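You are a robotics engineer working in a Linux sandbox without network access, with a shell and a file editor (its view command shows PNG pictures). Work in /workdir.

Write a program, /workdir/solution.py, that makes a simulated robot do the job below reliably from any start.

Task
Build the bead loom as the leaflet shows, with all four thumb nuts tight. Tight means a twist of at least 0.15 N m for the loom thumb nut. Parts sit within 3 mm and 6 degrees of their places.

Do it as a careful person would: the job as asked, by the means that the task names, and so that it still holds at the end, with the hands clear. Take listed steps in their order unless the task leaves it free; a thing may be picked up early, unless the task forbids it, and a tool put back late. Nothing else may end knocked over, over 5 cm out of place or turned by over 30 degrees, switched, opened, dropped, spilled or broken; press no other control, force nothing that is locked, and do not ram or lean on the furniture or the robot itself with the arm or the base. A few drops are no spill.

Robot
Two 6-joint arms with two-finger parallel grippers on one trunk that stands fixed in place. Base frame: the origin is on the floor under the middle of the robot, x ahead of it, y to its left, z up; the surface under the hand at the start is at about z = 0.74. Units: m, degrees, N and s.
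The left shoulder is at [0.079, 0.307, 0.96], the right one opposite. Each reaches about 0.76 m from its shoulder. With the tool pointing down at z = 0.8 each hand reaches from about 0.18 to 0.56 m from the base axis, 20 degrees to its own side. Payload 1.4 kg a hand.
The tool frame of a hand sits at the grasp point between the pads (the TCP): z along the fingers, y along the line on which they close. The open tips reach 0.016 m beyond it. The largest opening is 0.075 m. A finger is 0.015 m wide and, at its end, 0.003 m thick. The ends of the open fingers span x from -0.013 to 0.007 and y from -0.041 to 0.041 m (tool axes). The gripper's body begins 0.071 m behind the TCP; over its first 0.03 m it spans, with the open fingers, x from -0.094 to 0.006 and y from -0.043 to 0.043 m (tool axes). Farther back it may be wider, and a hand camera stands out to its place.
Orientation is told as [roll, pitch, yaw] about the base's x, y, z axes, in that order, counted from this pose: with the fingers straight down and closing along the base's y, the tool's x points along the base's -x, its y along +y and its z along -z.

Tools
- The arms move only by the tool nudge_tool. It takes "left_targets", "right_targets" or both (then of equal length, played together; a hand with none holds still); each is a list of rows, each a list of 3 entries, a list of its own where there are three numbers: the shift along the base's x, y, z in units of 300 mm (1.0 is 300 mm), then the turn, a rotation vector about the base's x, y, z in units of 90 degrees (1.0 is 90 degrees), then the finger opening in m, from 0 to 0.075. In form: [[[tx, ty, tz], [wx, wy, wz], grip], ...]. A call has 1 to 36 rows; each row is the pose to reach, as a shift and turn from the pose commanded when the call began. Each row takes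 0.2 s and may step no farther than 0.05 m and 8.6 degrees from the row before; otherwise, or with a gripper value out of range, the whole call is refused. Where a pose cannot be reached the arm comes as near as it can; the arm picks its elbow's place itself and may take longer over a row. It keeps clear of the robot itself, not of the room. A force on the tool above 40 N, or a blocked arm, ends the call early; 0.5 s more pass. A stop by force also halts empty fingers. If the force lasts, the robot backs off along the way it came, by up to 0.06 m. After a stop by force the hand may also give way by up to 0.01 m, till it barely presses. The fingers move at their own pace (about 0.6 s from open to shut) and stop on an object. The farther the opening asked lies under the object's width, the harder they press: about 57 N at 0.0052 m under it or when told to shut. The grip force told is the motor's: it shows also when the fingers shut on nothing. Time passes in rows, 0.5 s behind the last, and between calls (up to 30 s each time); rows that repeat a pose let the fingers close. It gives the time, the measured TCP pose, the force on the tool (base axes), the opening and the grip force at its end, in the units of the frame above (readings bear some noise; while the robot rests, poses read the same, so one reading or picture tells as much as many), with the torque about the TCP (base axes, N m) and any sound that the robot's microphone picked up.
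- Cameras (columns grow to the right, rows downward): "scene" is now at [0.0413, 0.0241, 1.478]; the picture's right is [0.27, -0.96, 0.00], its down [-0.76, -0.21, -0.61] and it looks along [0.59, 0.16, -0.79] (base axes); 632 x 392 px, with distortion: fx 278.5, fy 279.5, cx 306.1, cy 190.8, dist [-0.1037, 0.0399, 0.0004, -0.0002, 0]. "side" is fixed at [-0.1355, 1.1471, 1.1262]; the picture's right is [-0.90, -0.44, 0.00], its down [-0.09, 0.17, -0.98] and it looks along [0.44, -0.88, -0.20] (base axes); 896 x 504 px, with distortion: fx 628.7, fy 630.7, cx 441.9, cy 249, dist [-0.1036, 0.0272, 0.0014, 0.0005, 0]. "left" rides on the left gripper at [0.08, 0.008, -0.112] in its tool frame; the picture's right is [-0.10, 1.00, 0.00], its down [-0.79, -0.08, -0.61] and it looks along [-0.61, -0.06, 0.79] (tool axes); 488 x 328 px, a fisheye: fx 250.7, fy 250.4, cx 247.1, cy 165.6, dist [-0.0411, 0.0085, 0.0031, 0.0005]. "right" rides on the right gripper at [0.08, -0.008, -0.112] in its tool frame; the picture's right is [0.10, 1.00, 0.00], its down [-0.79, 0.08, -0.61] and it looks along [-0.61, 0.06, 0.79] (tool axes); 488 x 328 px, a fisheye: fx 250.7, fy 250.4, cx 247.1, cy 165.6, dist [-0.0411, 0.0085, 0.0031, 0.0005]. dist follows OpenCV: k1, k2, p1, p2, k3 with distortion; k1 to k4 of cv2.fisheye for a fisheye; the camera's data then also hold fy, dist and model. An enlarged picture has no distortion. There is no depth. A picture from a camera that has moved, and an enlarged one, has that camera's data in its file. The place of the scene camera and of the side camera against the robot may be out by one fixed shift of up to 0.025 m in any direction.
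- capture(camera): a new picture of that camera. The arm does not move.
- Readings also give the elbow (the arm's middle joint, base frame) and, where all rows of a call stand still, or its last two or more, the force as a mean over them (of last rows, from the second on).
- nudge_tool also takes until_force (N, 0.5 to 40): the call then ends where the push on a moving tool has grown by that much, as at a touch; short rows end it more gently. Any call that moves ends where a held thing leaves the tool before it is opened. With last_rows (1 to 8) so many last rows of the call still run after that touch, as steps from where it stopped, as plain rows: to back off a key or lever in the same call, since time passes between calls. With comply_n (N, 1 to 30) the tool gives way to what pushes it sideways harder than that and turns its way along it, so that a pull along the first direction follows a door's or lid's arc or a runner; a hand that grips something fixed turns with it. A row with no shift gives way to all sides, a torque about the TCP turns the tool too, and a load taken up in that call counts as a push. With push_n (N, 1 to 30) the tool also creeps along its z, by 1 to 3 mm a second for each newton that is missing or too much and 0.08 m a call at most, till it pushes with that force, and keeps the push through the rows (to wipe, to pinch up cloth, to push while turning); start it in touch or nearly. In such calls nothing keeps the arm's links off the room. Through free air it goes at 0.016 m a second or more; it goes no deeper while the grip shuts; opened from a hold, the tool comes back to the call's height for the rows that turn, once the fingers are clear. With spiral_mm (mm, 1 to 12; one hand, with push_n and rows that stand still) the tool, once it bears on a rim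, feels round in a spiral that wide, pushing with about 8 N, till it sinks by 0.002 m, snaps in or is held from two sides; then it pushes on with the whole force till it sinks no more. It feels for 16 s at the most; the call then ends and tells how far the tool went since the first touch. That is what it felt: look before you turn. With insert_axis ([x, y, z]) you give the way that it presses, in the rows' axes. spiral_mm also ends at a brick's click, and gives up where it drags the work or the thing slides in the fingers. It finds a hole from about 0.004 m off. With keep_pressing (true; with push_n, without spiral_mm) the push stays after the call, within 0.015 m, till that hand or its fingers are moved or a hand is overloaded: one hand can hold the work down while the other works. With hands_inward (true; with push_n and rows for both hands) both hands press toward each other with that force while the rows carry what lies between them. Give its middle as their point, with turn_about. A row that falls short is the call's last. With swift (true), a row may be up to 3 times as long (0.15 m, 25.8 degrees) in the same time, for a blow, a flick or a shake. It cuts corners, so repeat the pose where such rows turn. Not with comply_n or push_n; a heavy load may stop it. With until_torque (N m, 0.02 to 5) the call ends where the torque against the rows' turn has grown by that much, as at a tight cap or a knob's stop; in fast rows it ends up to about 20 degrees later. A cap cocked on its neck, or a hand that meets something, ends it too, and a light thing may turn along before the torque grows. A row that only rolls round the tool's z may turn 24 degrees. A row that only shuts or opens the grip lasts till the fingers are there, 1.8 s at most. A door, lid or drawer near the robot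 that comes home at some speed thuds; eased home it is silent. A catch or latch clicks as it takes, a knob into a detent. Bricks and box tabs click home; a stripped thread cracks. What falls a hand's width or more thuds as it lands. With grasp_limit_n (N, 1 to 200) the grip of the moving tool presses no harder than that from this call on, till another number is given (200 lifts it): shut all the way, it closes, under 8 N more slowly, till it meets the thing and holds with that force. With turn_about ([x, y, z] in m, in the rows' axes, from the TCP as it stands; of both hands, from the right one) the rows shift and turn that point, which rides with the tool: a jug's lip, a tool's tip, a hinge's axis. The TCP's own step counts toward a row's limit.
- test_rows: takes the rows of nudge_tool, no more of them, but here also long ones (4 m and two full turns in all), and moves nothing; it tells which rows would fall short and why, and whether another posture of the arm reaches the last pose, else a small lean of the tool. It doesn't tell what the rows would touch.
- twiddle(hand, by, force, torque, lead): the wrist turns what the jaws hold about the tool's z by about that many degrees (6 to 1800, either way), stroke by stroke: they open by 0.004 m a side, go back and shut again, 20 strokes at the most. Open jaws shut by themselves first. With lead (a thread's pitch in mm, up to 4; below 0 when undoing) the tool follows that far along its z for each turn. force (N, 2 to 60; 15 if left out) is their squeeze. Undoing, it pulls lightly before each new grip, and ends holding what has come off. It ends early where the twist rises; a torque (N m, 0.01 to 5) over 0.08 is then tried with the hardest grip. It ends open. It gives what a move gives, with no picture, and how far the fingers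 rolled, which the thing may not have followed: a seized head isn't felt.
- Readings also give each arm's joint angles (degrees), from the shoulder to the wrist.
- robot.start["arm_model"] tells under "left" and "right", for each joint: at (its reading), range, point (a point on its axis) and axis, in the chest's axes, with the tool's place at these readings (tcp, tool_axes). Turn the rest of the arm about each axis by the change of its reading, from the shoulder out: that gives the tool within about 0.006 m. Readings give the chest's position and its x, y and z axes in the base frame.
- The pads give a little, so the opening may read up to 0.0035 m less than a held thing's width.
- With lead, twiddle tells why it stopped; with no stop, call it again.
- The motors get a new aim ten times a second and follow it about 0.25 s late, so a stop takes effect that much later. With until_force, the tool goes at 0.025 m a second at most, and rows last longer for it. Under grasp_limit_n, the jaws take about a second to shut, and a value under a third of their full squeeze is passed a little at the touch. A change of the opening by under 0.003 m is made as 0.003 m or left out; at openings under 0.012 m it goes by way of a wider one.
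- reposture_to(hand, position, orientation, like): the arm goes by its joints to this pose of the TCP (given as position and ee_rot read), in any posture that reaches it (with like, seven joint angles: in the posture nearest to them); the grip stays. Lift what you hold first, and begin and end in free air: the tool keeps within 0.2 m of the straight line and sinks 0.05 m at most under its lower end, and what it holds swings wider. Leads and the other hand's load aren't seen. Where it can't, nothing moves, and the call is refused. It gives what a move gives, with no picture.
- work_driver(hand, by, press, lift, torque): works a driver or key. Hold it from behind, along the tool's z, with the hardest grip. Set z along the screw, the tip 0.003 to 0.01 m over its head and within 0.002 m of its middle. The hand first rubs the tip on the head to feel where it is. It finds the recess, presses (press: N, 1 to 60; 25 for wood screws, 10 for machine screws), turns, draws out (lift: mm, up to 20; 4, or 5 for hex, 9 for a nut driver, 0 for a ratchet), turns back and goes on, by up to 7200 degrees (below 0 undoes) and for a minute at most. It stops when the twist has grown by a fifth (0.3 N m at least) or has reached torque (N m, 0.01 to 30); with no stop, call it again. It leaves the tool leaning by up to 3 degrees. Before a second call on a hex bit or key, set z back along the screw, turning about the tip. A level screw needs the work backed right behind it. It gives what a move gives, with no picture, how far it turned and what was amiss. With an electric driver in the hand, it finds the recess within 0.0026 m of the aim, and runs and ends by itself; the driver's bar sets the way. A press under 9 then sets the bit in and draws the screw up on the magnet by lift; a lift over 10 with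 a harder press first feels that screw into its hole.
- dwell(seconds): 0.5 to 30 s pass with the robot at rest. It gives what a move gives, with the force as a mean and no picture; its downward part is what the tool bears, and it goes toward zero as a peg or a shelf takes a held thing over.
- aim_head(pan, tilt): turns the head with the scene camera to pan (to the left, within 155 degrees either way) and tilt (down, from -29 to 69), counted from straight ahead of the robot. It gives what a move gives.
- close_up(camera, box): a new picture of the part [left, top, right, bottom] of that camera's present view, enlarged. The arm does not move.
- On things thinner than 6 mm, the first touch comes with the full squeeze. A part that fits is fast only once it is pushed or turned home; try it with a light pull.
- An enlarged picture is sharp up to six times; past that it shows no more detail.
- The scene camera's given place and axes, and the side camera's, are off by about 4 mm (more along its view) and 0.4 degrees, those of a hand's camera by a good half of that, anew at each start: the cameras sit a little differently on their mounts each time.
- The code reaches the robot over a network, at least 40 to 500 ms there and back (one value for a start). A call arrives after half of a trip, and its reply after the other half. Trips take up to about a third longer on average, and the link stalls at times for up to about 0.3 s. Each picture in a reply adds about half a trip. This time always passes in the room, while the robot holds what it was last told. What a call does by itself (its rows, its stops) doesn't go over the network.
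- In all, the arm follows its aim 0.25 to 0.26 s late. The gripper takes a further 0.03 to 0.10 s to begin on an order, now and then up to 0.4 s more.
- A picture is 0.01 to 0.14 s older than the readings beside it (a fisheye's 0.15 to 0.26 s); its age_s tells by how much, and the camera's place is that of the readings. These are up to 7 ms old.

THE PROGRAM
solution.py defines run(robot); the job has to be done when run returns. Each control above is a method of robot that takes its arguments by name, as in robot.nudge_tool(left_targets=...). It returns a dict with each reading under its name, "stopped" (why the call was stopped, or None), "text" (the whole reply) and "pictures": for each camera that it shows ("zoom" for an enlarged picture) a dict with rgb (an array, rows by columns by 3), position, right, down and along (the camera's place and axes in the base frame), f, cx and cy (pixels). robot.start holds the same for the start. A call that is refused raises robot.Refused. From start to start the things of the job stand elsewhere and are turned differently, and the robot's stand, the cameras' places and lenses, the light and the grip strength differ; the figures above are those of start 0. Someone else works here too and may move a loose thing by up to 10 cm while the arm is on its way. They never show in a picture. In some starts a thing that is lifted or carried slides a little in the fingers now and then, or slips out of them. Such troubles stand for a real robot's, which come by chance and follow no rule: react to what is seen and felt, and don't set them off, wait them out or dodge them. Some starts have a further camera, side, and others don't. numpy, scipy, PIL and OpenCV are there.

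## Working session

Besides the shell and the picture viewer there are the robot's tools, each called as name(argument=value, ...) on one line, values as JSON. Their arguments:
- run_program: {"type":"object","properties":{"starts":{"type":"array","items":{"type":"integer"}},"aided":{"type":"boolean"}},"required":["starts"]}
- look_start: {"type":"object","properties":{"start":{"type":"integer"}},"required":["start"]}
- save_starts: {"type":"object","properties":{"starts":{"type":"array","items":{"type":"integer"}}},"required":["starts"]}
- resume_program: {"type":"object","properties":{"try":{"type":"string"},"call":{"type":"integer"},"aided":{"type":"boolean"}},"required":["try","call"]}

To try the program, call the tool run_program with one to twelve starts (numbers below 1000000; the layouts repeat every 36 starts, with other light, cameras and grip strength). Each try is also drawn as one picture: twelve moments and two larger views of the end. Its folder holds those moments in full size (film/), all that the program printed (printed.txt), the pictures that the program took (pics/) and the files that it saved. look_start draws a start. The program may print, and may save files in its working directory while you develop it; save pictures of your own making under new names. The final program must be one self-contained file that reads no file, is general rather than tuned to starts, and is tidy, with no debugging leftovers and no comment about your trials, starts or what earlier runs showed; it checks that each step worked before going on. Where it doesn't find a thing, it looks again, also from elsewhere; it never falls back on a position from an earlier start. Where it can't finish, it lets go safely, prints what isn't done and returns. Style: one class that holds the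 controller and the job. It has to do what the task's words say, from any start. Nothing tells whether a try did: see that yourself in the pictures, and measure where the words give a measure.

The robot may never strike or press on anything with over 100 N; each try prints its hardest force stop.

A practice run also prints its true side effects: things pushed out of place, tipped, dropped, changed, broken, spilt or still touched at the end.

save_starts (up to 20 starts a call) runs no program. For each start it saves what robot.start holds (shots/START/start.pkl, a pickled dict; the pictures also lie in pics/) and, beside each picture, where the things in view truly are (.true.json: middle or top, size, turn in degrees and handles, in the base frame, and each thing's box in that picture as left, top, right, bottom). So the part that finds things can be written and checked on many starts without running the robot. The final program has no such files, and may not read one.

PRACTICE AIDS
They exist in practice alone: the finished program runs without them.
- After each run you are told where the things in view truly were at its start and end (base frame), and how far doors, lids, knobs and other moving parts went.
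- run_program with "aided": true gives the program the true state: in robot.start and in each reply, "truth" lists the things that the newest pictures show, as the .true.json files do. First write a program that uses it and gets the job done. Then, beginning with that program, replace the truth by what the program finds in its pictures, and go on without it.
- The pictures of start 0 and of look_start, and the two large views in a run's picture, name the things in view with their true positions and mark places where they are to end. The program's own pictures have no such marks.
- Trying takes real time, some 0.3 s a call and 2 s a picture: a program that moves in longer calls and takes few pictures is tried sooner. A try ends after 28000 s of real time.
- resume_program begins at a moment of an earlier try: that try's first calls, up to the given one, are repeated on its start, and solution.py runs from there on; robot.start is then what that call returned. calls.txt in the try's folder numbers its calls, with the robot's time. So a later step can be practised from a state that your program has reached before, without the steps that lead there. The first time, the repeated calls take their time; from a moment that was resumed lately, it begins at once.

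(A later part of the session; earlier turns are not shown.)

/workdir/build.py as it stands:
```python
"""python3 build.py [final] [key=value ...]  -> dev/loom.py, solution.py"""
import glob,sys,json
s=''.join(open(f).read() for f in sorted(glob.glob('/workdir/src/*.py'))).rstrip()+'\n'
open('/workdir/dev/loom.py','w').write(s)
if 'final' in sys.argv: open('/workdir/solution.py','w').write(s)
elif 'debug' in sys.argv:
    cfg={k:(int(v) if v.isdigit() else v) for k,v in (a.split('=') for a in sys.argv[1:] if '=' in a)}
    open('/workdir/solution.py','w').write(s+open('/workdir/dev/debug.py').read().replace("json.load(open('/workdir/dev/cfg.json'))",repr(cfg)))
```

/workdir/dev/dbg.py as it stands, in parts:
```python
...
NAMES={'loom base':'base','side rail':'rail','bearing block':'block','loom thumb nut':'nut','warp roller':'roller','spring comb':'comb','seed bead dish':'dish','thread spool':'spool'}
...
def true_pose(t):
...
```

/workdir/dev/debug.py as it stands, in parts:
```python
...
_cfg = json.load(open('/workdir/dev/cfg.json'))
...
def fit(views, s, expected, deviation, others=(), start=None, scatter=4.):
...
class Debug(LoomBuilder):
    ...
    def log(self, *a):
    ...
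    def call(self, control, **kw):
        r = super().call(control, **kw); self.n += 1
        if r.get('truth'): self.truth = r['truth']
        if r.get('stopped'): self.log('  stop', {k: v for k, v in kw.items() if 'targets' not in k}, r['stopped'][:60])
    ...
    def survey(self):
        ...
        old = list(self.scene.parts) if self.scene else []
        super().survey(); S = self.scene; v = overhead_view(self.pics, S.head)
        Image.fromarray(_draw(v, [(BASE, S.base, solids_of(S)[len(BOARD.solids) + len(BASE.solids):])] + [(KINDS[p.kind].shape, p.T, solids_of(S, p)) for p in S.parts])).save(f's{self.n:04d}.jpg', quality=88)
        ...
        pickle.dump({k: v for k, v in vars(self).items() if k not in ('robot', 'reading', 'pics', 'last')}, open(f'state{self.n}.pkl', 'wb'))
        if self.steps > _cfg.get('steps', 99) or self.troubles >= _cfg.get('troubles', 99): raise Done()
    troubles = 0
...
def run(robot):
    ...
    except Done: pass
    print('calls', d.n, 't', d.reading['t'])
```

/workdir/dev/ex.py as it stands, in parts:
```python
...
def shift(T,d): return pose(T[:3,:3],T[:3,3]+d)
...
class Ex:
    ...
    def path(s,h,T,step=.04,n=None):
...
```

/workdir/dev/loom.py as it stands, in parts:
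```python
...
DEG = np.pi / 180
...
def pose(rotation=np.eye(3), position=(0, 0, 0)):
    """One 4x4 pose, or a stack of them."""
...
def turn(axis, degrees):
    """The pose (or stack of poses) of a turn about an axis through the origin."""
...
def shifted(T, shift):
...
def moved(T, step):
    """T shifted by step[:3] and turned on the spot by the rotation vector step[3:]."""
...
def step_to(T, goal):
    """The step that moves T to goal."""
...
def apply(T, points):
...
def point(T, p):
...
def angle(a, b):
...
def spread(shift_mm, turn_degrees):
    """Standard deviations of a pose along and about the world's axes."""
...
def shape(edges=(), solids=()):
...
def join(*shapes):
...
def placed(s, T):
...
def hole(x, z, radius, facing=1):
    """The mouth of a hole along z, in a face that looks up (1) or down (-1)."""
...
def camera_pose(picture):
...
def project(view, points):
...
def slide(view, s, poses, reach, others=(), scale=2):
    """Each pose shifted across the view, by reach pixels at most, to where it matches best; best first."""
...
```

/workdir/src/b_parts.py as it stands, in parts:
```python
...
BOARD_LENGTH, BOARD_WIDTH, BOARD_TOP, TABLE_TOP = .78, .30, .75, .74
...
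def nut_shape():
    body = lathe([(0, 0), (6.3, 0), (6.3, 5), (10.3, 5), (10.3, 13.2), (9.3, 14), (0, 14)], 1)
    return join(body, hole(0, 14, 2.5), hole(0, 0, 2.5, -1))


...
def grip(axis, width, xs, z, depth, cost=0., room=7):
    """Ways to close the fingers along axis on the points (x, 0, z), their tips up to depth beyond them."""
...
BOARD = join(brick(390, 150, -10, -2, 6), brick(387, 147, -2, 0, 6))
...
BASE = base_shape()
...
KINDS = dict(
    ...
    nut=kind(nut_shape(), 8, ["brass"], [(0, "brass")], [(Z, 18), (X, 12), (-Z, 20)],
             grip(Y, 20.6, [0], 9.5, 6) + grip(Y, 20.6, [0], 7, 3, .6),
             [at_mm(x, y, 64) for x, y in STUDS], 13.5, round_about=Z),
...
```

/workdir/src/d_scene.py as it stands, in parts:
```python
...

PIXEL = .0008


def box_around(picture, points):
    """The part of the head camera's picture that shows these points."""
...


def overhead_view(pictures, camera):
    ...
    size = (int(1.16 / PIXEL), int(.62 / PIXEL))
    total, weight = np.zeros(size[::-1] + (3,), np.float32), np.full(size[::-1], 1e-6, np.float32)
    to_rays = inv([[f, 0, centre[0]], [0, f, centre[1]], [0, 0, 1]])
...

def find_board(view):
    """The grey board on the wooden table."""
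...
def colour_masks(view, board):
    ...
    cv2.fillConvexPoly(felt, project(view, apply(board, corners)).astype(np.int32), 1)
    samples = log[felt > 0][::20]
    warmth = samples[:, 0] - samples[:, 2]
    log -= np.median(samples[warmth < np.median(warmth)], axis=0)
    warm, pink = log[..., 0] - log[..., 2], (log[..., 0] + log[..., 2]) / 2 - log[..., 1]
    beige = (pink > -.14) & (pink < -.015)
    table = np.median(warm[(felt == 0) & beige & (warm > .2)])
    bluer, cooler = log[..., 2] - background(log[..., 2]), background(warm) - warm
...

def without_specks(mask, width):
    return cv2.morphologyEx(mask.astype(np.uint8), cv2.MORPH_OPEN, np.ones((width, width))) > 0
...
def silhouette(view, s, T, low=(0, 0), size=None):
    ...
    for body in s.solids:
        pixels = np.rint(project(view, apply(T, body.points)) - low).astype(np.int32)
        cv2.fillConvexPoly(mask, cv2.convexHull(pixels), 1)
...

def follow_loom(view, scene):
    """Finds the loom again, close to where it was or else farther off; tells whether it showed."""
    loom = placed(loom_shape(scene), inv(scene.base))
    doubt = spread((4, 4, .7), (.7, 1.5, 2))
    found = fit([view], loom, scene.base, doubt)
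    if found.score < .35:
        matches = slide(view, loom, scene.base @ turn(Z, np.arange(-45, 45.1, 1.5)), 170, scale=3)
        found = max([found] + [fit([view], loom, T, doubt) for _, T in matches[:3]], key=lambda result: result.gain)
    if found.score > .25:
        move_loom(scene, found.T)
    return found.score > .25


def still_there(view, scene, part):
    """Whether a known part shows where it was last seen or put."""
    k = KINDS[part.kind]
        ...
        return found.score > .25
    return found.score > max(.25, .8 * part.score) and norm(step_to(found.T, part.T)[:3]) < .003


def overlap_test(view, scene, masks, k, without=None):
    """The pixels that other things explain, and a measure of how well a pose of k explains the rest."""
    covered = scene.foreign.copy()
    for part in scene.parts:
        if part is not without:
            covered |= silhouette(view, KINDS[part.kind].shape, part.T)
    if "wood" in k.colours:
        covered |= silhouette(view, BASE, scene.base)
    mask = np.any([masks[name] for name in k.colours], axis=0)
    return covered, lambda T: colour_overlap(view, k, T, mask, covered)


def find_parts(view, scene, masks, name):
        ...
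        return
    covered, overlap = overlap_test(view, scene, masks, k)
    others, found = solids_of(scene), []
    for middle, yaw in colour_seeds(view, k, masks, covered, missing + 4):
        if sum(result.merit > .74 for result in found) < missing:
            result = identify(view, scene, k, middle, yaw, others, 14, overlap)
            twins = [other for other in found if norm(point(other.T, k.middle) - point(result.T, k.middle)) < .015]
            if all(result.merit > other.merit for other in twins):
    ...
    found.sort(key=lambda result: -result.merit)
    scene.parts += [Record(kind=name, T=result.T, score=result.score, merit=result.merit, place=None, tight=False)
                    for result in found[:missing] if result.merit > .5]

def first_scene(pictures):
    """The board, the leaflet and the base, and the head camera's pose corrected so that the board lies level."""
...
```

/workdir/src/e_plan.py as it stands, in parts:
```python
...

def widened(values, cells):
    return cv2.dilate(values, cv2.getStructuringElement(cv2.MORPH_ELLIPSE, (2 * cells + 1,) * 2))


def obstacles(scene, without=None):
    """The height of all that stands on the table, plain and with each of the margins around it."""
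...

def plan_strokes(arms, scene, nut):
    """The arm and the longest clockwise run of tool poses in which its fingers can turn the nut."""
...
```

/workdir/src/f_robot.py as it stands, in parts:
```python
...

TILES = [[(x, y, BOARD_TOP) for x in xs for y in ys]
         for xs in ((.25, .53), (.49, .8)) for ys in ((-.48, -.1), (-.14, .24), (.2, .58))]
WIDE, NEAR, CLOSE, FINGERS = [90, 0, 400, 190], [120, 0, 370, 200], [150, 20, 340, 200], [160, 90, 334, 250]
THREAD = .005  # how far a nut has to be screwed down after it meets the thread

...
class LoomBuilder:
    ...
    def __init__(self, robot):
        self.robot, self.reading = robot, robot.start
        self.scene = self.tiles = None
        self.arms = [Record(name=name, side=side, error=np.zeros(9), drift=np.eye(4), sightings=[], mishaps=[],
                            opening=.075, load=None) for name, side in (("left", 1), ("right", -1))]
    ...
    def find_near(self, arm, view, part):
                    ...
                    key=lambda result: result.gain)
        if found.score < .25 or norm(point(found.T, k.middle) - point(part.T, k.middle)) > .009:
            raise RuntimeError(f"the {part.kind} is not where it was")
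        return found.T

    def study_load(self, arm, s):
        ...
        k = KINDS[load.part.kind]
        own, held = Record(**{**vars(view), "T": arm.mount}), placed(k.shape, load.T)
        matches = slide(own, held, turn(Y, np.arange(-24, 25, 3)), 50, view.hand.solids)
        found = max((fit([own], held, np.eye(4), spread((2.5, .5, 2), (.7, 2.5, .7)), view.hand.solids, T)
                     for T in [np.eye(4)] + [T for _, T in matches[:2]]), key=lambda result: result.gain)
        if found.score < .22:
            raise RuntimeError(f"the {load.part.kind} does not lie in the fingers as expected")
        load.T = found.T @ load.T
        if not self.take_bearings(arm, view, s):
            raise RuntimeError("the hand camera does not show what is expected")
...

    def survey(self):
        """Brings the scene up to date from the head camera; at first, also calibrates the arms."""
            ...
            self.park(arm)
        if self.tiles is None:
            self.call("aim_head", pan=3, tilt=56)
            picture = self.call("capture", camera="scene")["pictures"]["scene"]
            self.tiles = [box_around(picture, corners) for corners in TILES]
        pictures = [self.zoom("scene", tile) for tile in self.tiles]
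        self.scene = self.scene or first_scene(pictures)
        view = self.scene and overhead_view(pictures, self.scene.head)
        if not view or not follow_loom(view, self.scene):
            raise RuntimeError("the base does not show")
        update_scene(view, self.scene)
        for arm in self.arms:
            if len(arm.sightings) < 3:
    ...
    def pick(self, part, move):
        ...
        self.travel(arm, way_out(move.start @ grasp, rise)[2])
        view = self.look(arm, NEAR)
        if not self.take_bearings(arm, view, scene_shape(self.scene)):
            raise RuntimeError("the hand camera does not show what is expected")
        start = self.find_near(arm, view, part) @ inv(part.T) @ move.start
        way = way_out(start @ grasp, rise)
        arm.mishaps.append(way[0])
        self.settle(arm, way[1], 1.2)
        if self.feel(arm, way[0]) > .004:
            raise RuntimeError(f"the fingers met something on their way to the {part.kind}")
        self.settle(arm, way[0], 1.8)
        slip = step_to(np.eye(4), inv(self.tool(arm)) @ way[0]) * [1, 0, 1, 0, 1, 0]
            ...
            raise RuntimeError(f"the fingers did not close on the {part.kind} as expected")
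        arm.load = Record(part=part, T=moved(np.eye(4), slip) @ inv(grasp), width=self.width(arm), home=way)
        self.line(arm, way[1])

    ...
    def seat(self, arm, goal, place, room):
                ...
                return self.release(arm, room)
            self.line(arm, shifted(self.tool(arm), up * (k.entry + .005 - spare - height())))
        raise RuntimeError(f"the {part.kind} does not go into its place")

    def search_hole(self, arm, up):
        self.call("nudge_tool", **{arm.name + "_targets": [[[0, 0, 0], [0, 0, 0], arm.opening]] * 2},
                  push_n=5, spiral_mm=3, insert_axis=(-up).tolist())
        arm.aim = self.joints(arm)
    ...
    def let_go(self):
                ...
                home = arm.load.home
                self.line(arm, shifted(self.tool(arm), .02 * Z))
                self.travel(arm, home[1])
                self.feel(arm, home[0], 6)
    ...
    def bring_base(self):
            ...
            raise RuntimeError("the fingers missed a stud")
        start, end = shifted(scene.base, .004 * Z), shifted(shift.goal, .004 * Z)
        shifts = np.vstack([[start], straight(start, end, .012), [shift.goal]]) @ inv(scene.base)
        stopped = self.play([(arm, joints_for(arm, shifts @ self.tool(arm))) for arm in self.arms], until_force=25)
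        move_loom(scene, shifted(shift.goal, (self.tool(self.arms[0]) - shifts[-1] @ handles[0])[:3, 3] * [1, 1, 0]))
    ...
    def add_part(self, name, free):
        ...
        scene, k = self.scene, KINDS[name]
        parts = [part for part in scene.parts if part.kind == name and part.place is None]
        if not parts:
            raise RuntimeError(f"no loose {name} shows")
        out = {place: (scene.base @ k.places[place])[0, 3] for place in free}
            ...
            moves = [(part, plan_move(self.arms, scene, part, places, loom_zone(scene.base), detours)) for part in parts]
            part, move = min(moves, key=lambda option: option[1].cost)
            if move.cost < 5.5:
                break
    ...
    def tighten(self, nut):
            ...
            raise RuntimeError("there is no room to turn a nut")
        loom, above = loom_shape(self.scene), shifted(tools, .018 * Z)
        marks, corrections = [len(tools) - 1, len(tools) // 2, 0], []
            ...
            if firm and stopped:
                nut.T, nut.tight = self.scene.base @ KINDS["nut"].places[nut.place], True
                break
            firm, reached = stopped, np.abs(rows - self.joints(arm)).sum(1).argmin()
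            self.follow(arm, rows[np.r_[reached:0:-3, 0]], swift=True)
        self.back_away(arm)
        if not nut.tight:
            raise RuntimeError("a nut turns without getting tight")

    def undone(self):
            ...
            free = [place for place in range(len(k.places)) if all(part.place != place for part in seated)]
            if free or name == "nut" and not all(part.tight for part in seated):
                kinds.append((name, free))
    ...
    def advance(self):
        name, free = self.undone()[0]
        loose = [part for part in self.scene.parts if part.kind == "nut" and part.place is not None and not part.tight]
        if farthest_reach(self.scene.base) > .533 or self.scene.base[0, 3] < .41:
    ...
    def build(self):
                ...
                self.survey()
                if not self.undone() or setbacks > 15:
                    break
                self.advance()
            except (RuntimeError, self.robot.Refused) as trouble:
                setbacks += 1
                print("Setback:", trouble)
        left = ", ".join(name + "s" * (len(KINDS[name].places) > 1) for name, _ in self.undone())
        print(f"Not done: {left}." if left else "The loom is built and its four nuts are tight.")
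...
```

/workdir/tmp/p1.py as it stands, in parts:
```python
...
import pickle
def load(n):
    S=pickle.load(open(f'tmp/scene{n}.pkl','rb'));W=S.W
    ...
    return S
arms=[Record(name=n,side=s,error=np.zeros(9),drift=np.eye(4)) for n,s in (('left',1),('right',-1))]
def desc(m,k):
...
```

```bash
cd /workdir; python3 - <<'E'
def sub(f,pairs):
    s=open(f).read()
    for a,b in pairs:
        assert a in s,(f,a[:60]);s=s.replace(a,b)
    open(f,'w').write(s)
sub('src/b_parts.py',[("(6.3, 5), (10.3, 5), (10.3, 13.2), (9.3, 14), (0, 14)], 1)\n    return join(body, hole(0, 14, 2.5), hole(0, 0, 2.5, -1))",
 "(6.3, 4.5), (10.8, 4.5), (10.8, 13.1), (9.7, 14), (0, 14)], 1)\n    return join(body, hole(0, 14, 2.6), hole(0, 0, 2.6, -1))"),
 ("grip(Y, 20.6, [0], 9.5, 6) + grip(Y, 20.6, [0], 7, 3, .6)","grip(Y, 21, [0], 9.5, 6) + grip(Y, 21, [0], 7, 3, .6)")])
s=open('src/d_scene.py').read()
a=s.index('def box_around');b=s.index('def find_board')
s=s[:a]+'''def tiles_around(picture, middle):
    """Six parts of the head camera's picture that together show the table around middle."""
    tiles = []
    for xs in ((-.25, .03), (-.01, .32)):
        for ys in ((-.55, -.16), (-.2, .2), (.16, .55)):
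            c = apply(inv(camera_pose(picture)), [(middle[0] + x, middle[1] + y, BOARD_TOP) for x in xs for y in ys])
            flat = c[:, :2] / c[:, 2:]
            r2 = (flat ** 2).sum(1, keepdims=True)
            pixels = flat * (1 + picture["dist"][0] * r2 + picture["dist"][1] * r2 ** 2) * picture["f"]
            pixels = np.clip(pixels + [picture["cx"], picture["cy"]], 0, picture["rgb"].shape[1::-1])
            tiles.append([*pixels.min(0).tolist(), *pixels.max(0).tolist()])
    return tiles


def overhead_view(pictures, camera, middle):
    """Joins enlarged pictures into one that looks straight down from the same place on the table around middle."""
    f = (camera[2, 3] - BOARD_TOP) / PIXEL
    T = pose(np.array([-Y, -X, -Z]).T, camera[:3, 3])
    centre = (np.array([middle[1] + .6, middle[0] + .35]) - camera[1::-1, 3]) / PIXEL
    size = (int(1.2 / PIXEL), int(.62 / PIXEL))
'''+s[s.index('    total, weight = np.zeros(size'):b]+s[b:]
s=s[:s.index('def first_scene')]+'''def first_scene(pictures, middle):
    """The board, the leaflet and the base, and the head camera's pose corrected so that the board lies level."""
    head = camera_pose(pictures[0])
    seen = find_board(overhead_view(pictures, head, middle))
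    board = shifted(turn(Z, np.arctan2(seen.T[1, 0], seen.T[0, 0]) / DEG), [*seen.T[:2, 3], BOARD_TOP])
    head = board @ inv(seen.T) @ head
    view = overhead_view(pictures, head, middle)
    masks = colour_masks(view, board)
    scene = Record(head=head, middle=middle, board=board, leaflet=find_leaflet(view, board), parts=[],
                   foreign=large_patches(masks["brass"], .002))
    scene.cloth, scene.table = (cv2.remap(mask.astype(np.uint8), project(view, GRID).astype(np.float32), None,
                                          cv2.INTER_NEAREST) > 0 for mask in (scene.foreign, masks["table"]))
    base = find_base(view, board, masks["wood"] & ~covered_pixels(view, scene))
    scene.base = base.T
    return scene if min(seen.score, base.score) > .25 else None


def add_new_parts(view, scene):
    masks = colour_masks(view, scene.board)
    for name in ("rail", "roller", "dish", "spool", "comb", "block", "nut"):
        find_parts(view, scene, masks, name)


'''
open('src/d_scene.py','w').write(s)
sub('src/d_scene.py',[
('''def overlap_test(view, scene, masks, k, without=None):
    """The pixels that other things explain, and a measure of how well a pose of k explains the rest."""
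    covered = scene.foreign.copy()
    for part in scene.parts:
        if part is not without:
            covered |= silhouette(view, KINDS[part.kind].shape, part.T)
    if "wood" in k.colours:
        covered |= silhouette(view, BASE, scene.base)
    mask = np.any([masks[name] for name in k.colours], axis=0)
    return covered, lambda T: colour_overlap(view, k, T, mask, covered)
''','''def covered_pixels(view, scene):
    """The pixels of an overhead view that show the known parts, or things that are no parts."""
    covered = scene.foreign.copy()
    if scene.leaflet is not None:
        covered |= widened(silhouette(view, LEAFLET, scene.leaflet).astype(np.uint8), 6) > 0
    for part in scene.parts:
        covered |= silhouette(view, KINDS[part.kind].shape, part.T)
    return covered
'''),
('''    covered, overlap = overlap_test(view, scene, masks, k)
    others, found = solids_of(scene), []
    for middle, yaw in colour_seeds(view, k, masks, covered, missing + 4):
        if sum(result.merit > .74 for result in found) < missing:
            result = identify(view, scene, k, middle, yaw, others, 14, overlap)
''','''    covered = covered_pixels(view, scene) | ("wood" in k.colours) & silhouette(view, BASE, scene.base)
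    mask = np.any([masks[colour] for colour in k.colours], axis=0)
    others, found = solids_of(scene), []
    for middle, yaw in colour_seeds(view, k, masks, covered, missing + 9):
        if sum(result.merit > CERTAIN for result in found) < missing:
            result = identify(view, scene, k, middle, yaw, others, 14, lambda T: colour_overlap(view, k, T, mask, covered))
'''),
("merit=result.merit, place=None, tight=False)","merit=result.merit, place=None, misses=0)"),
("PIXEL = .0008\n","PIXEL = .0008\nCERTAIN = .75  # the merit from which a part counts as surely found\n"),
("        pixels = np.rint(project(view, apply(T, body.points)) - low).astype(np.int32)","        pixels = np.rint(np.clip(project(view, apply(T, body.points)) - low, -9e3, 9e3)).astype(np.int32)"),
("    samples = log[felt > 0][::20]\n","    seen = view.rgb.any(-1)\n    samples = log[(felt > 0) & seen][::20]\n"),
("    beige = (pink > -.14) & (pink < -.015)\n","    beige = (pink > -.14) & (pink < -.015) & seen\n"),
('''def without_specks(''','''def widened(values, cells):
    return cv2.dilate(values, cv2.getStructuringElement(cv2.MORPH_ELLIPSE, (2 * cells + 1,) * 2))


def without_specks('''),
('''def follow_loom(view, scene):
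    """Finds the loom again, close to where it was or else farther off; tells whether it showed."""
    loom = placed(loom_shape(scene), inv(scene.base))
    doubt = spread((4, 4, .7), (.7, 1.5, 2))
    found = fit([view], loom, scene.base, doubt)
    if found.score < .35:
        matches = slide(view, loom, scene.base @ turn(Z, np.arange(-45, 45.1, 1.5)), 170, scale=3)
        found = max([found] + [fit([view], loom, T, doubt) for _, T in matches[:3]], key=lambda result: result.gain)
    if found.score > .25:
        move_loom(scene, found.T)
    return found.score > .25
''','''def refit(view, s, T, deviation, yaws, reach):
    """Fits a large shape close to where it was or, failing that, turned by up to yaws and reach pixels away."""
    found = fit([view], s, T, deviation)
    if found.score < .42:
        matches = slide(view, s, T @ turn(Z, np.arange(-yaws, yaws + 1)), reach, scale=3)
        found = max([found] + [fit([view], s, T, deviation) for _, T in matches[:3]], key=lambda result: result.gain)
    return found


def follow_loom(view, scene):
    """Finds the board and the loom again; tells whether the loom showed."""
    board = refit(view, BOARD, scene.board, spread((5, 5, .05), (.01, .01, 1)), 8, 60)
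    if board.score > .25 and norm(step_to(scene.board, board.T) / spread(1, .2)) > 1:
        scene.board = board.T
    loom = refit(view, placed(loom_shape(scene), inv(scene.base)), scene.base, spread((4, 4, .7), (.7, 1.5, 2)), 45, 300)
    if loom.score > .25:
        move_loom(scene, loom.T)
    return loom.score > .25
'''),
('''    return found.score > max(.25, .8 * part.score) and norm(step_to(found.T, part.T)[:3]) < .003
''','''    unmoved = found.score > max(.25, .8 * part.score) and norm(step_to(found.T, part.T)[:3]) < .003
    if unmoved and part.misses > 1:
        scene.foreign |= silhouette(view, k.shape, part.T)
    return unmoved and part.misses <= 1 and (part.merit > CERTAIN or part.misses > 0)
'''),
('''    """Whether a known part shows where it was last seen or put."""''','''    """Whether a known part shows where it was last seen or put. What a hand camera keeps missing is no part."""'''),
])
sub('src/e_plan.py',[('''def widened(values, cells):
    return cv2.dilate(values, cv2.getStructuringElement(cv2.MORPH_ELLIPSE, (2 * cells + 1,) * 2))


''','')])
sub('src/f_robot.py',[
('''TILES = [[(x, y, BOARD_TOP) for x in xs for y in ys]
         for xs in ((.25, .53), (.49, .8)) for ys in ((-.48, -.1), (-.14, .24), (.2, .58))]
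''',''),
("        self.scene = self.tiles = None\n","        self.scene, self.tiles, self.tight = None, None, set()\n"),
('''        if found.score < .25 or norm(point(found.T, k.middle) - point(part.T, k.middle)) > .009:
            raise RuntimeError(f"the {part.kind} is not where it was")
        return found.T
''','''        if found.score > .3 and norm(point(found.T, k.middle) - point(part.T, k.middle)) < .009:
            return found.T
        yaw = np.arctan2(part.T[1, 0], part.T[0, 0]) / DEG
        found = identify(view, self.scene, k, point(part.T, k.middle), yaw, others, 30)
        if found.score > .38:
            part.T, part.score, part.merit = found.T, 0, 1
        else:
            part.misses += 1
        raise RuntimeError(f"the {part.kind} does not lie as it was seen")
'''),
('''        own, held = Record(**{**vars(view), "T": arm.mount}), placed(k.shape, load.T)
        matches = slide(own, held, turn(Y, np.arange(-24, 25, 3)), 50, view.hand.solids)
        found = max((fit([own], held, np.eye(4), spread((2.5, .5, 2), (.7, 2.5, .7)), view.hand.solids, T)
                     for T in [np.eye(4)] + [T for _, T in matches[:2]]), key=lambda result: result.gain)
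        if found.score < .22:
            raise RuntimeError(f"the {load.part.kind} does not lie in the fingers as expected")
        load.T = found.T @ load.T
''','''        own = Record(**{**vars(view), "T": arm.mount})
        for _ in range(3):
            held, deviation = placed(k.shape, load.taken), spread((2, .5, 1.2), (.7, 2, .7))
            matches = slide(own, held, turn(Y, np.arange(-24, 25, 3)), 50, view.hand.solids)
            found = max((fit([own], held, np.eye(4), deviation, view.hand.solids, T)
                         for T in [np.eye(4)] + [T for _, T in matches[:2]]), key=lambda result: result.gain)
            if found.score < .22:
                raise RuntimeError(f"the {load.part.kind} does not lie in the fingers as expected")
            load.T = found.T @ load.taken
            if norm(step_to(np.eye(4), found.T) / deviation) < 1.6:
                break
            load.taken = load.T
'''),
('''        if self.tiles is None:
            self.call("aim_head", pan=3, tilt=56)
            picture = self.call("capture", camera="scene")["pictures"]["scene"]
            self.tiles = [box_around(picture, corners) for corners in TILES]
        pictures = [self.zoom("scene", tile) for tile in self.tiles]
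        self.scene = self.scene or first_scene(pictures)
        view = self.scene and overhead_view(pictures, self.scene.head)
        if not view or not follow_loom(view, self.scene):
            raise RuntimeError("the base does not show")
        update_scene(view, self.scene)
''','''        pictures = self.find_table() if self.scene is None else [self.zoom("scene", tile) for tile in self.tiles]
        scene = self.scene
        view = overhead_view(pictures, scene.head, scene.middle)
        if not follow_loom(view, scene):
            raise RuntimeError("the loom does not show")
        scene.parts = [part for part in scene.parts if still_there(view, scene, part)]
        self.tight &= {part.place for part in scene.parts if part.kind == "nut"}
        add_new_parts(view, scene)
'''),
('''    def survey(self):''','''    def find_table(self):
        """Aims the head, finds the board, and takes the first pictures around it."""
        for pan, tilt in ((3, 56), (0, 50), (8, 60)):
            self.call("aim_head", pan=pan, tilt=tilt)
            picture = self.call("capture", camera="scene")["pictures"]["scene"]
            middle = np.array([.5, .02])
            for _ in range(2):
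                self.tiles = tiles_around(picture, middle)
                pictures = [self.zoom("scene", tile) for tile in self.tiles]
                board = find_board(overhead_view(pictures, camera_pose(picture), middle)).T[:2, 3]
                if np.abs(board - middle).max() < .03:
                    self.scene = first_scene(pictures, middle)
                    break
                middle = np.clip(board, (.4, -.15), (.65, .2))
            if self.scene is not None:
                return pictures
        raise RuntimeError("the board and the base do not show")

    def search(self, name):
        """Looks with the hand cameras for a part that the head camera does not see."""
        scene = self.scene
        for x, out, yaw, lean in ((.57, .14, -80, 25), (.44, .14, -80, 0), (.55, .3, 80, 20), (.3, .2, -60, 0), (.36, .34, 60, 0)):
            for arm in self.arms:
                goal = shifted(turn(Y, -lean) @ attitude([0, 0, 0], arm.side * yaw), [x, arm.side * out, .93])
                self.travel(arm, goal)
                view = self.look(arm, WHOLE)
                self.take_bearings(arm, view, scene_shape(scene))
                self.park(arm)
                picture = dict(rgb=view.rgb, f=view.f, cx=view.centre[0], cy=view.centre[1])
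                view = overhead_view([picture], view.T, scene.middle)
                find_parts(view, scene, colour_masks(view, scene.board), name)
                if any(part.kind == name and part.place is None for part in scene.parts):
                    return

    def survey(self):'''),
("WIDE, NEAR, CLOSE, FINGERS = [90, 0, 400, 190], [120, 0, 370, 200], [150, 20, 340, 200], [160, 90, 334, 250]",
 "WHOLE, WIDE, NEAR, FINGERS = [50, 0, 440, 200], [90, 0, 400, 190], [120, 0, 370, 200], [160, 90, 334, 250]"),
('''        arm.load = Record(part=part, T=moved(np.eye(4), slip) @ inv(grasp), width=self.width(arm), home=way)
''','''        held = moved(np.eye(4), slip) @ inv(grasp)
        arm.load = Record(part=part, T=held, taken=held, width=self.width(arm), home=way)
'''),
("            self.line(arm, shifted(self.tool(arm), up * (k.entry + .005 - spare - height())))\n","            self.line(arm, shifted(self.tool(arm), up * (k.entry + .01 - spare - height())))\n"),
("push_n=5, spiral_mm=3","push_n=5, spiral_mm=6"),
("                self.line(arm, shifted(self.tool(arm), .02 * Z))\n","                rise = rise_for(self.scene, KINDS[arm.load.part.kind], self.tool(arm) @ arm.load.T)\n                self.line(arm, shifted(self.tool(arm), (rise + .01) * Z))\n"),
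('''        start, end = shifted(scene.base, .004 * Z), shifted(shift.goal, .004 * Z)
        shifts = np.vstack([[start], straight(start, end, .012), [shift.goal]]) @ inv(scene.base)
''','''        start, end = (lifted_base(T, np.mean(handles, axis=0)[:3, 3], scene.base) for T in (scene.base, shift.goal))
        way = [straight(scene.base, start, .005), straight(start, end, .012), straight(end, shift.goal, .004)]
        shifts = np.vstack(way) @ inv(scene.base)
'''),
('''        parts = [part for part in scene.parts if part.kind == name and part.place is None]
        if not parts:
''','''        if not any(part.kind == name and part.place is None for part in scene.parts):
            self.search(name)
        parts = [part for part in scene.parts if part.kind == name and part.place is None]
        if not parts:
'''),
("            part, move = min(moves, key=lambda option: option[1].cost)\n            if move.cost < 5.5","            part, move = min(moves, key=lambda option: option[1].cost + 4 * (option[0].merit < CERTAIN))\n            if move.cost < 5.5"),
('''                nut.T, nut.tight = self.scene.base @ KINDS["nut"].places[nut.place], True
                break
''','''                break
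'''),
('''        if not nut.tight:
            raise RuntimeError("a nut turns without getting tight")
''','''        view = self.look(arm, NEAR)
        seat = self.scene.base @ KINDS["nut"].places[nut.place]
        if self.take_bearings(arm, view, loom):
            trials = [fit([view], KINDS["nut"].shape, T, spread((.5, .5, 3), .5), self.screens(arm, view))
                      for T in (seat, shifted(seat, THREAD * Z))]
            nut.T = max(trials, key=lambda result: result.gain).T
        if not (firm and stopped and nut.T[2, 3] - seat[2, 3] < .002):
            raise RuntimeError("a nut is not tight yet")
        self.tight.add(nut.place)
'''),
("loom, above = loom_shape(self.scene), shifted","loom, above = loom_shape(self.scene, nut), shifted"),
('''name == "nut" and not all(part.tight for part in seated):''','''name == "nut" and len(self.tight) < len(seated):'''),
('''part.kind == "nut" and part.place is not None and not part.tight]''','''part.kind == "nut" and part.place not in {None, *self.tight}]'''),
('''                if not self.undone() or setbacks > 15:
                    break
                self.advance()
            except (RuntimeError, self.robot.Refused) as trouble:
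                setbacks += 1
                print("Setback:", trouble)
''','''                if not self.undone() or setbacks >= PATIENCE:
                    break
                self.advance()
            except (RuntimeError, self.robot.Refused) as trouble:
                setbacks += 1
                print("Setback:", trouble)
                if setbacks > PATIENCE + 1:
                    break
'''),
("THREAD = .005","PATIENCE = 16  # setbacks before giving up\nTHREAD = .005"),
])
sub('src/e_plan.py',[('''def plan_strokes(''','''def lifted_base(T, hands, base):
    """A pose of the base, raised and tipped up behind so that its feet clear the board's rim though it sags."""
    between = point(T @ inv(base), hands)
    tipped = turn(Y, -40 * (T[0, 3] - between[0])) @ shifted(T, -between)
    return shifted(tipped, between + .013 * Z)


def plan_strokes(''')])
sub('dev/debug.py',[("v = overhead_view(self.pics, S.head)","v = overhead_view(self.pics, S.head, S.middle)"),
("        r = super().call(control, **kw); self.n += 1\n","""        before = self.reading
        r = super().call(control, **kw); self.n += 1
        if control == 'nudge_tool':
            for a in self.arms:
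                rows = kw.get(a.name + '_targets')
                if rows:
                    with open('motion.txt', 'a') as f: print(self.n, a.side, int(bool(r['stopped']) or 'push_n' in kw), int(a.load is not None), len(rows), *np.round(np.r_[rows[-1][0], rows[-1][1]], 6).tolist(), *r[a.name + '_position'], *r[a.name + '_ee_rot'], *r[a.name + '_wrist_force'], file=f)
"""),
("        if self.steps > _cfg.get('steps', 99)","        if self.steps > _cfg.get('steps', 99) or self.undone() and self.undone()[0][0] == _cfg.get('until')"),
("    print('calls', d.n, 't', d.reading['t'])","    import resource; d.log('END', resource.getrusage(0).ru_maxrss // 1024, 'MB', round(time.process_time()), 's cpu')"),
])
E
python3 build.py
cat > tmp/s4.py <<'E'
import sys;sys.path.insert(0,'dev')
from dbg import *;from data import *
import time,pickle
for n in map(int,sys.argv[1:]) if sys.argv[1:] else ALL:
    sc,tiles,tr,r=survey(n);t0=time.time()
    mid=find_board(overhead_view(tiles,camera_pose(tiles[0]),(.5,.02))).T[:2,3]
    S=first_scene(tiles,mid);v=overhead_view(tiles,S.head,mid);ok=follow_loom(v,S);t1=time.time();add_new_parts(v,S)
    T=true_pose([t for t in tr if t['name']=='loom base'][0]);W=T@inv(S.base)
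    W=shifted(turn(Z,np.degrees(np.arctan2(W[1,0],W[0,0]))),[0,0,0]);W[:2,3]=T[:2,3]-point(W,S.base[:3,3])[:2]
    out=[]
    for t in tr:
        name=NAMES[t['name']]
        if name=='base': continue
        k=KINDS[name];c=(k.shape.edges[:,:3].max(0)+k.shape.edges[:,:3].min(0))/2
        ps=[p for p in S.parts if p.kind==name]
        if not ps: out.append(name+' MISSING');continue
        p=min(ps,key=lambda p:norm(point(W@p.T,c)-t['centre']));e=(point(W@p.T,c)-t['centre'])*1000
        tilt=angle(p.T[:3,2],Z)
        if name in('block','spool'): tilt=min(tilt,180-tilt);t['tilt']=min(t['tilt'],180-t['tilt'])
        if norm(e)>4.5 or (abs(tilt-t['tilt'])>7 and name!='roller') or p.merit<.76: out.append(f"{name} {e.round(0)} tilt {tilt:.0f}/{t['tilt']} s{p.score:.2f} m{p.merit:.2f}")
    print(n,ok,len(S.parts),sum(still_there(v,S,p) for p in S.parts),f'{t1-t0:.0f}+{time.time()-t1:.0f}s','; '.join(out),flush=True)
    S.board=W@S.board;S.base=W@S.base;S.leaflet=None if S.leaflet is None else W@S.leaflet
    for p in S.parts: p.T=W@p.T
    pickle.dump(S,open(f'tmp/scene{n}.pkl','wb'))
E
python3 - <<'E'
s=open('/workdir/tmp/p1.py').read()
a=s.index('def load(n)');b=s.index('arms=[')
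s=s[:a]+"def load(n): return pickle.load(open(f'tmp/scene{n}.pkl','rb'))\n"+s[b:].replace("drift=np.eye(4))","drift=np.eye(4),mishaps=[])")
open('/workdir/tmp/p1.py','w').write(s)
E
bash tmp/det.sh
```

```text
0 True 16 16 5+9s 
1 True 16 16 5+10s 
2 True 16 16 6+11s 
3 True 16 16 5+9s roller [-8. -3.  4.] tilt 3/9 s0.56 m0.93
4 True 16 16 5+13s 
5 True 16 16 5+10s comb [346.  76.  -9.] tilt 1/0 s0.40 m0.78
6 True 16 16 5+12s comb [ 2.  2. -0.] tilt 2/2 s0.39 m0.75
7 True 16 15 5+10s spool [-11.   4.  -0.] tilt 0/0 s0.26 m0.53
8 True 16 16 5+13s nut [-2. -0.  1.] tilt 9/0 s0.64 m0.94
9 True 16 16 5+12s 
13 True 16 16 5+12s 
15 True 16 16 5+11s 
16 True 16 16 5+10s roller [ 3. -2. -6.] tilt 2/9 s0.56 m0.91
17 True 16 16 5+10s 
18 True 16 15 4+15s nut [-1.  0. -0.] tilt 1/0 s0.61 m0.72
19 True 16 16 5+11s 
```

```bash
cd /workdir && ls && wc -l src/*.py dev/*.py && ls runs | tail -5 && cat build.py
```

```text
build.py
dev
pics
runs
shots
solution.py
src
start0
tmp
   179 src/a_geom.py
   189 src/b_parts.py
   176 src/c_match.py
   366 src/d_scene.py
   439 src/e_plan.py
   522 src/f_robot.py
     6 dev/data.py
    15 dev/dbg.py
   116 dev/debug.py
   180 dev/ex.py
    50 dev/kin.py
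  1871 dev/loom.py
    56 dev/models.py
    15 dev/pk.py
    63 dev/rb.py
    17 dev/replay.py
   162 dev/vis.py
  4422 total
018_start0
019_start0
019_start2
019_start3
019_start5
"""python3 build.py [final] [key=value ...]  -> dev/loom.py, solution.py"""
import glob,sys,json
s=''.join(open(f).read() for f in sorted(glob.glob('/workdir/src/*.py'))).rstrip()+'\n'
open('/workdir/dev/loom.py','w').write(s)
if 'final' in sys.argv: open('/workdir/solution.py','w').write(s)
elif 'debug' in sys.argv:
    cfg={k:(int(v) if v.isdigit() else v) for k,v in (a.split('=') for a in sys.argv[1:] if '=' in a)}
    open('/workdir/solution.py','w').write(s+open('/workdir/dev/debug.py').read().replace("json.load(open('/workdir/dev/cfg.json'))",repr(cfg)))
```

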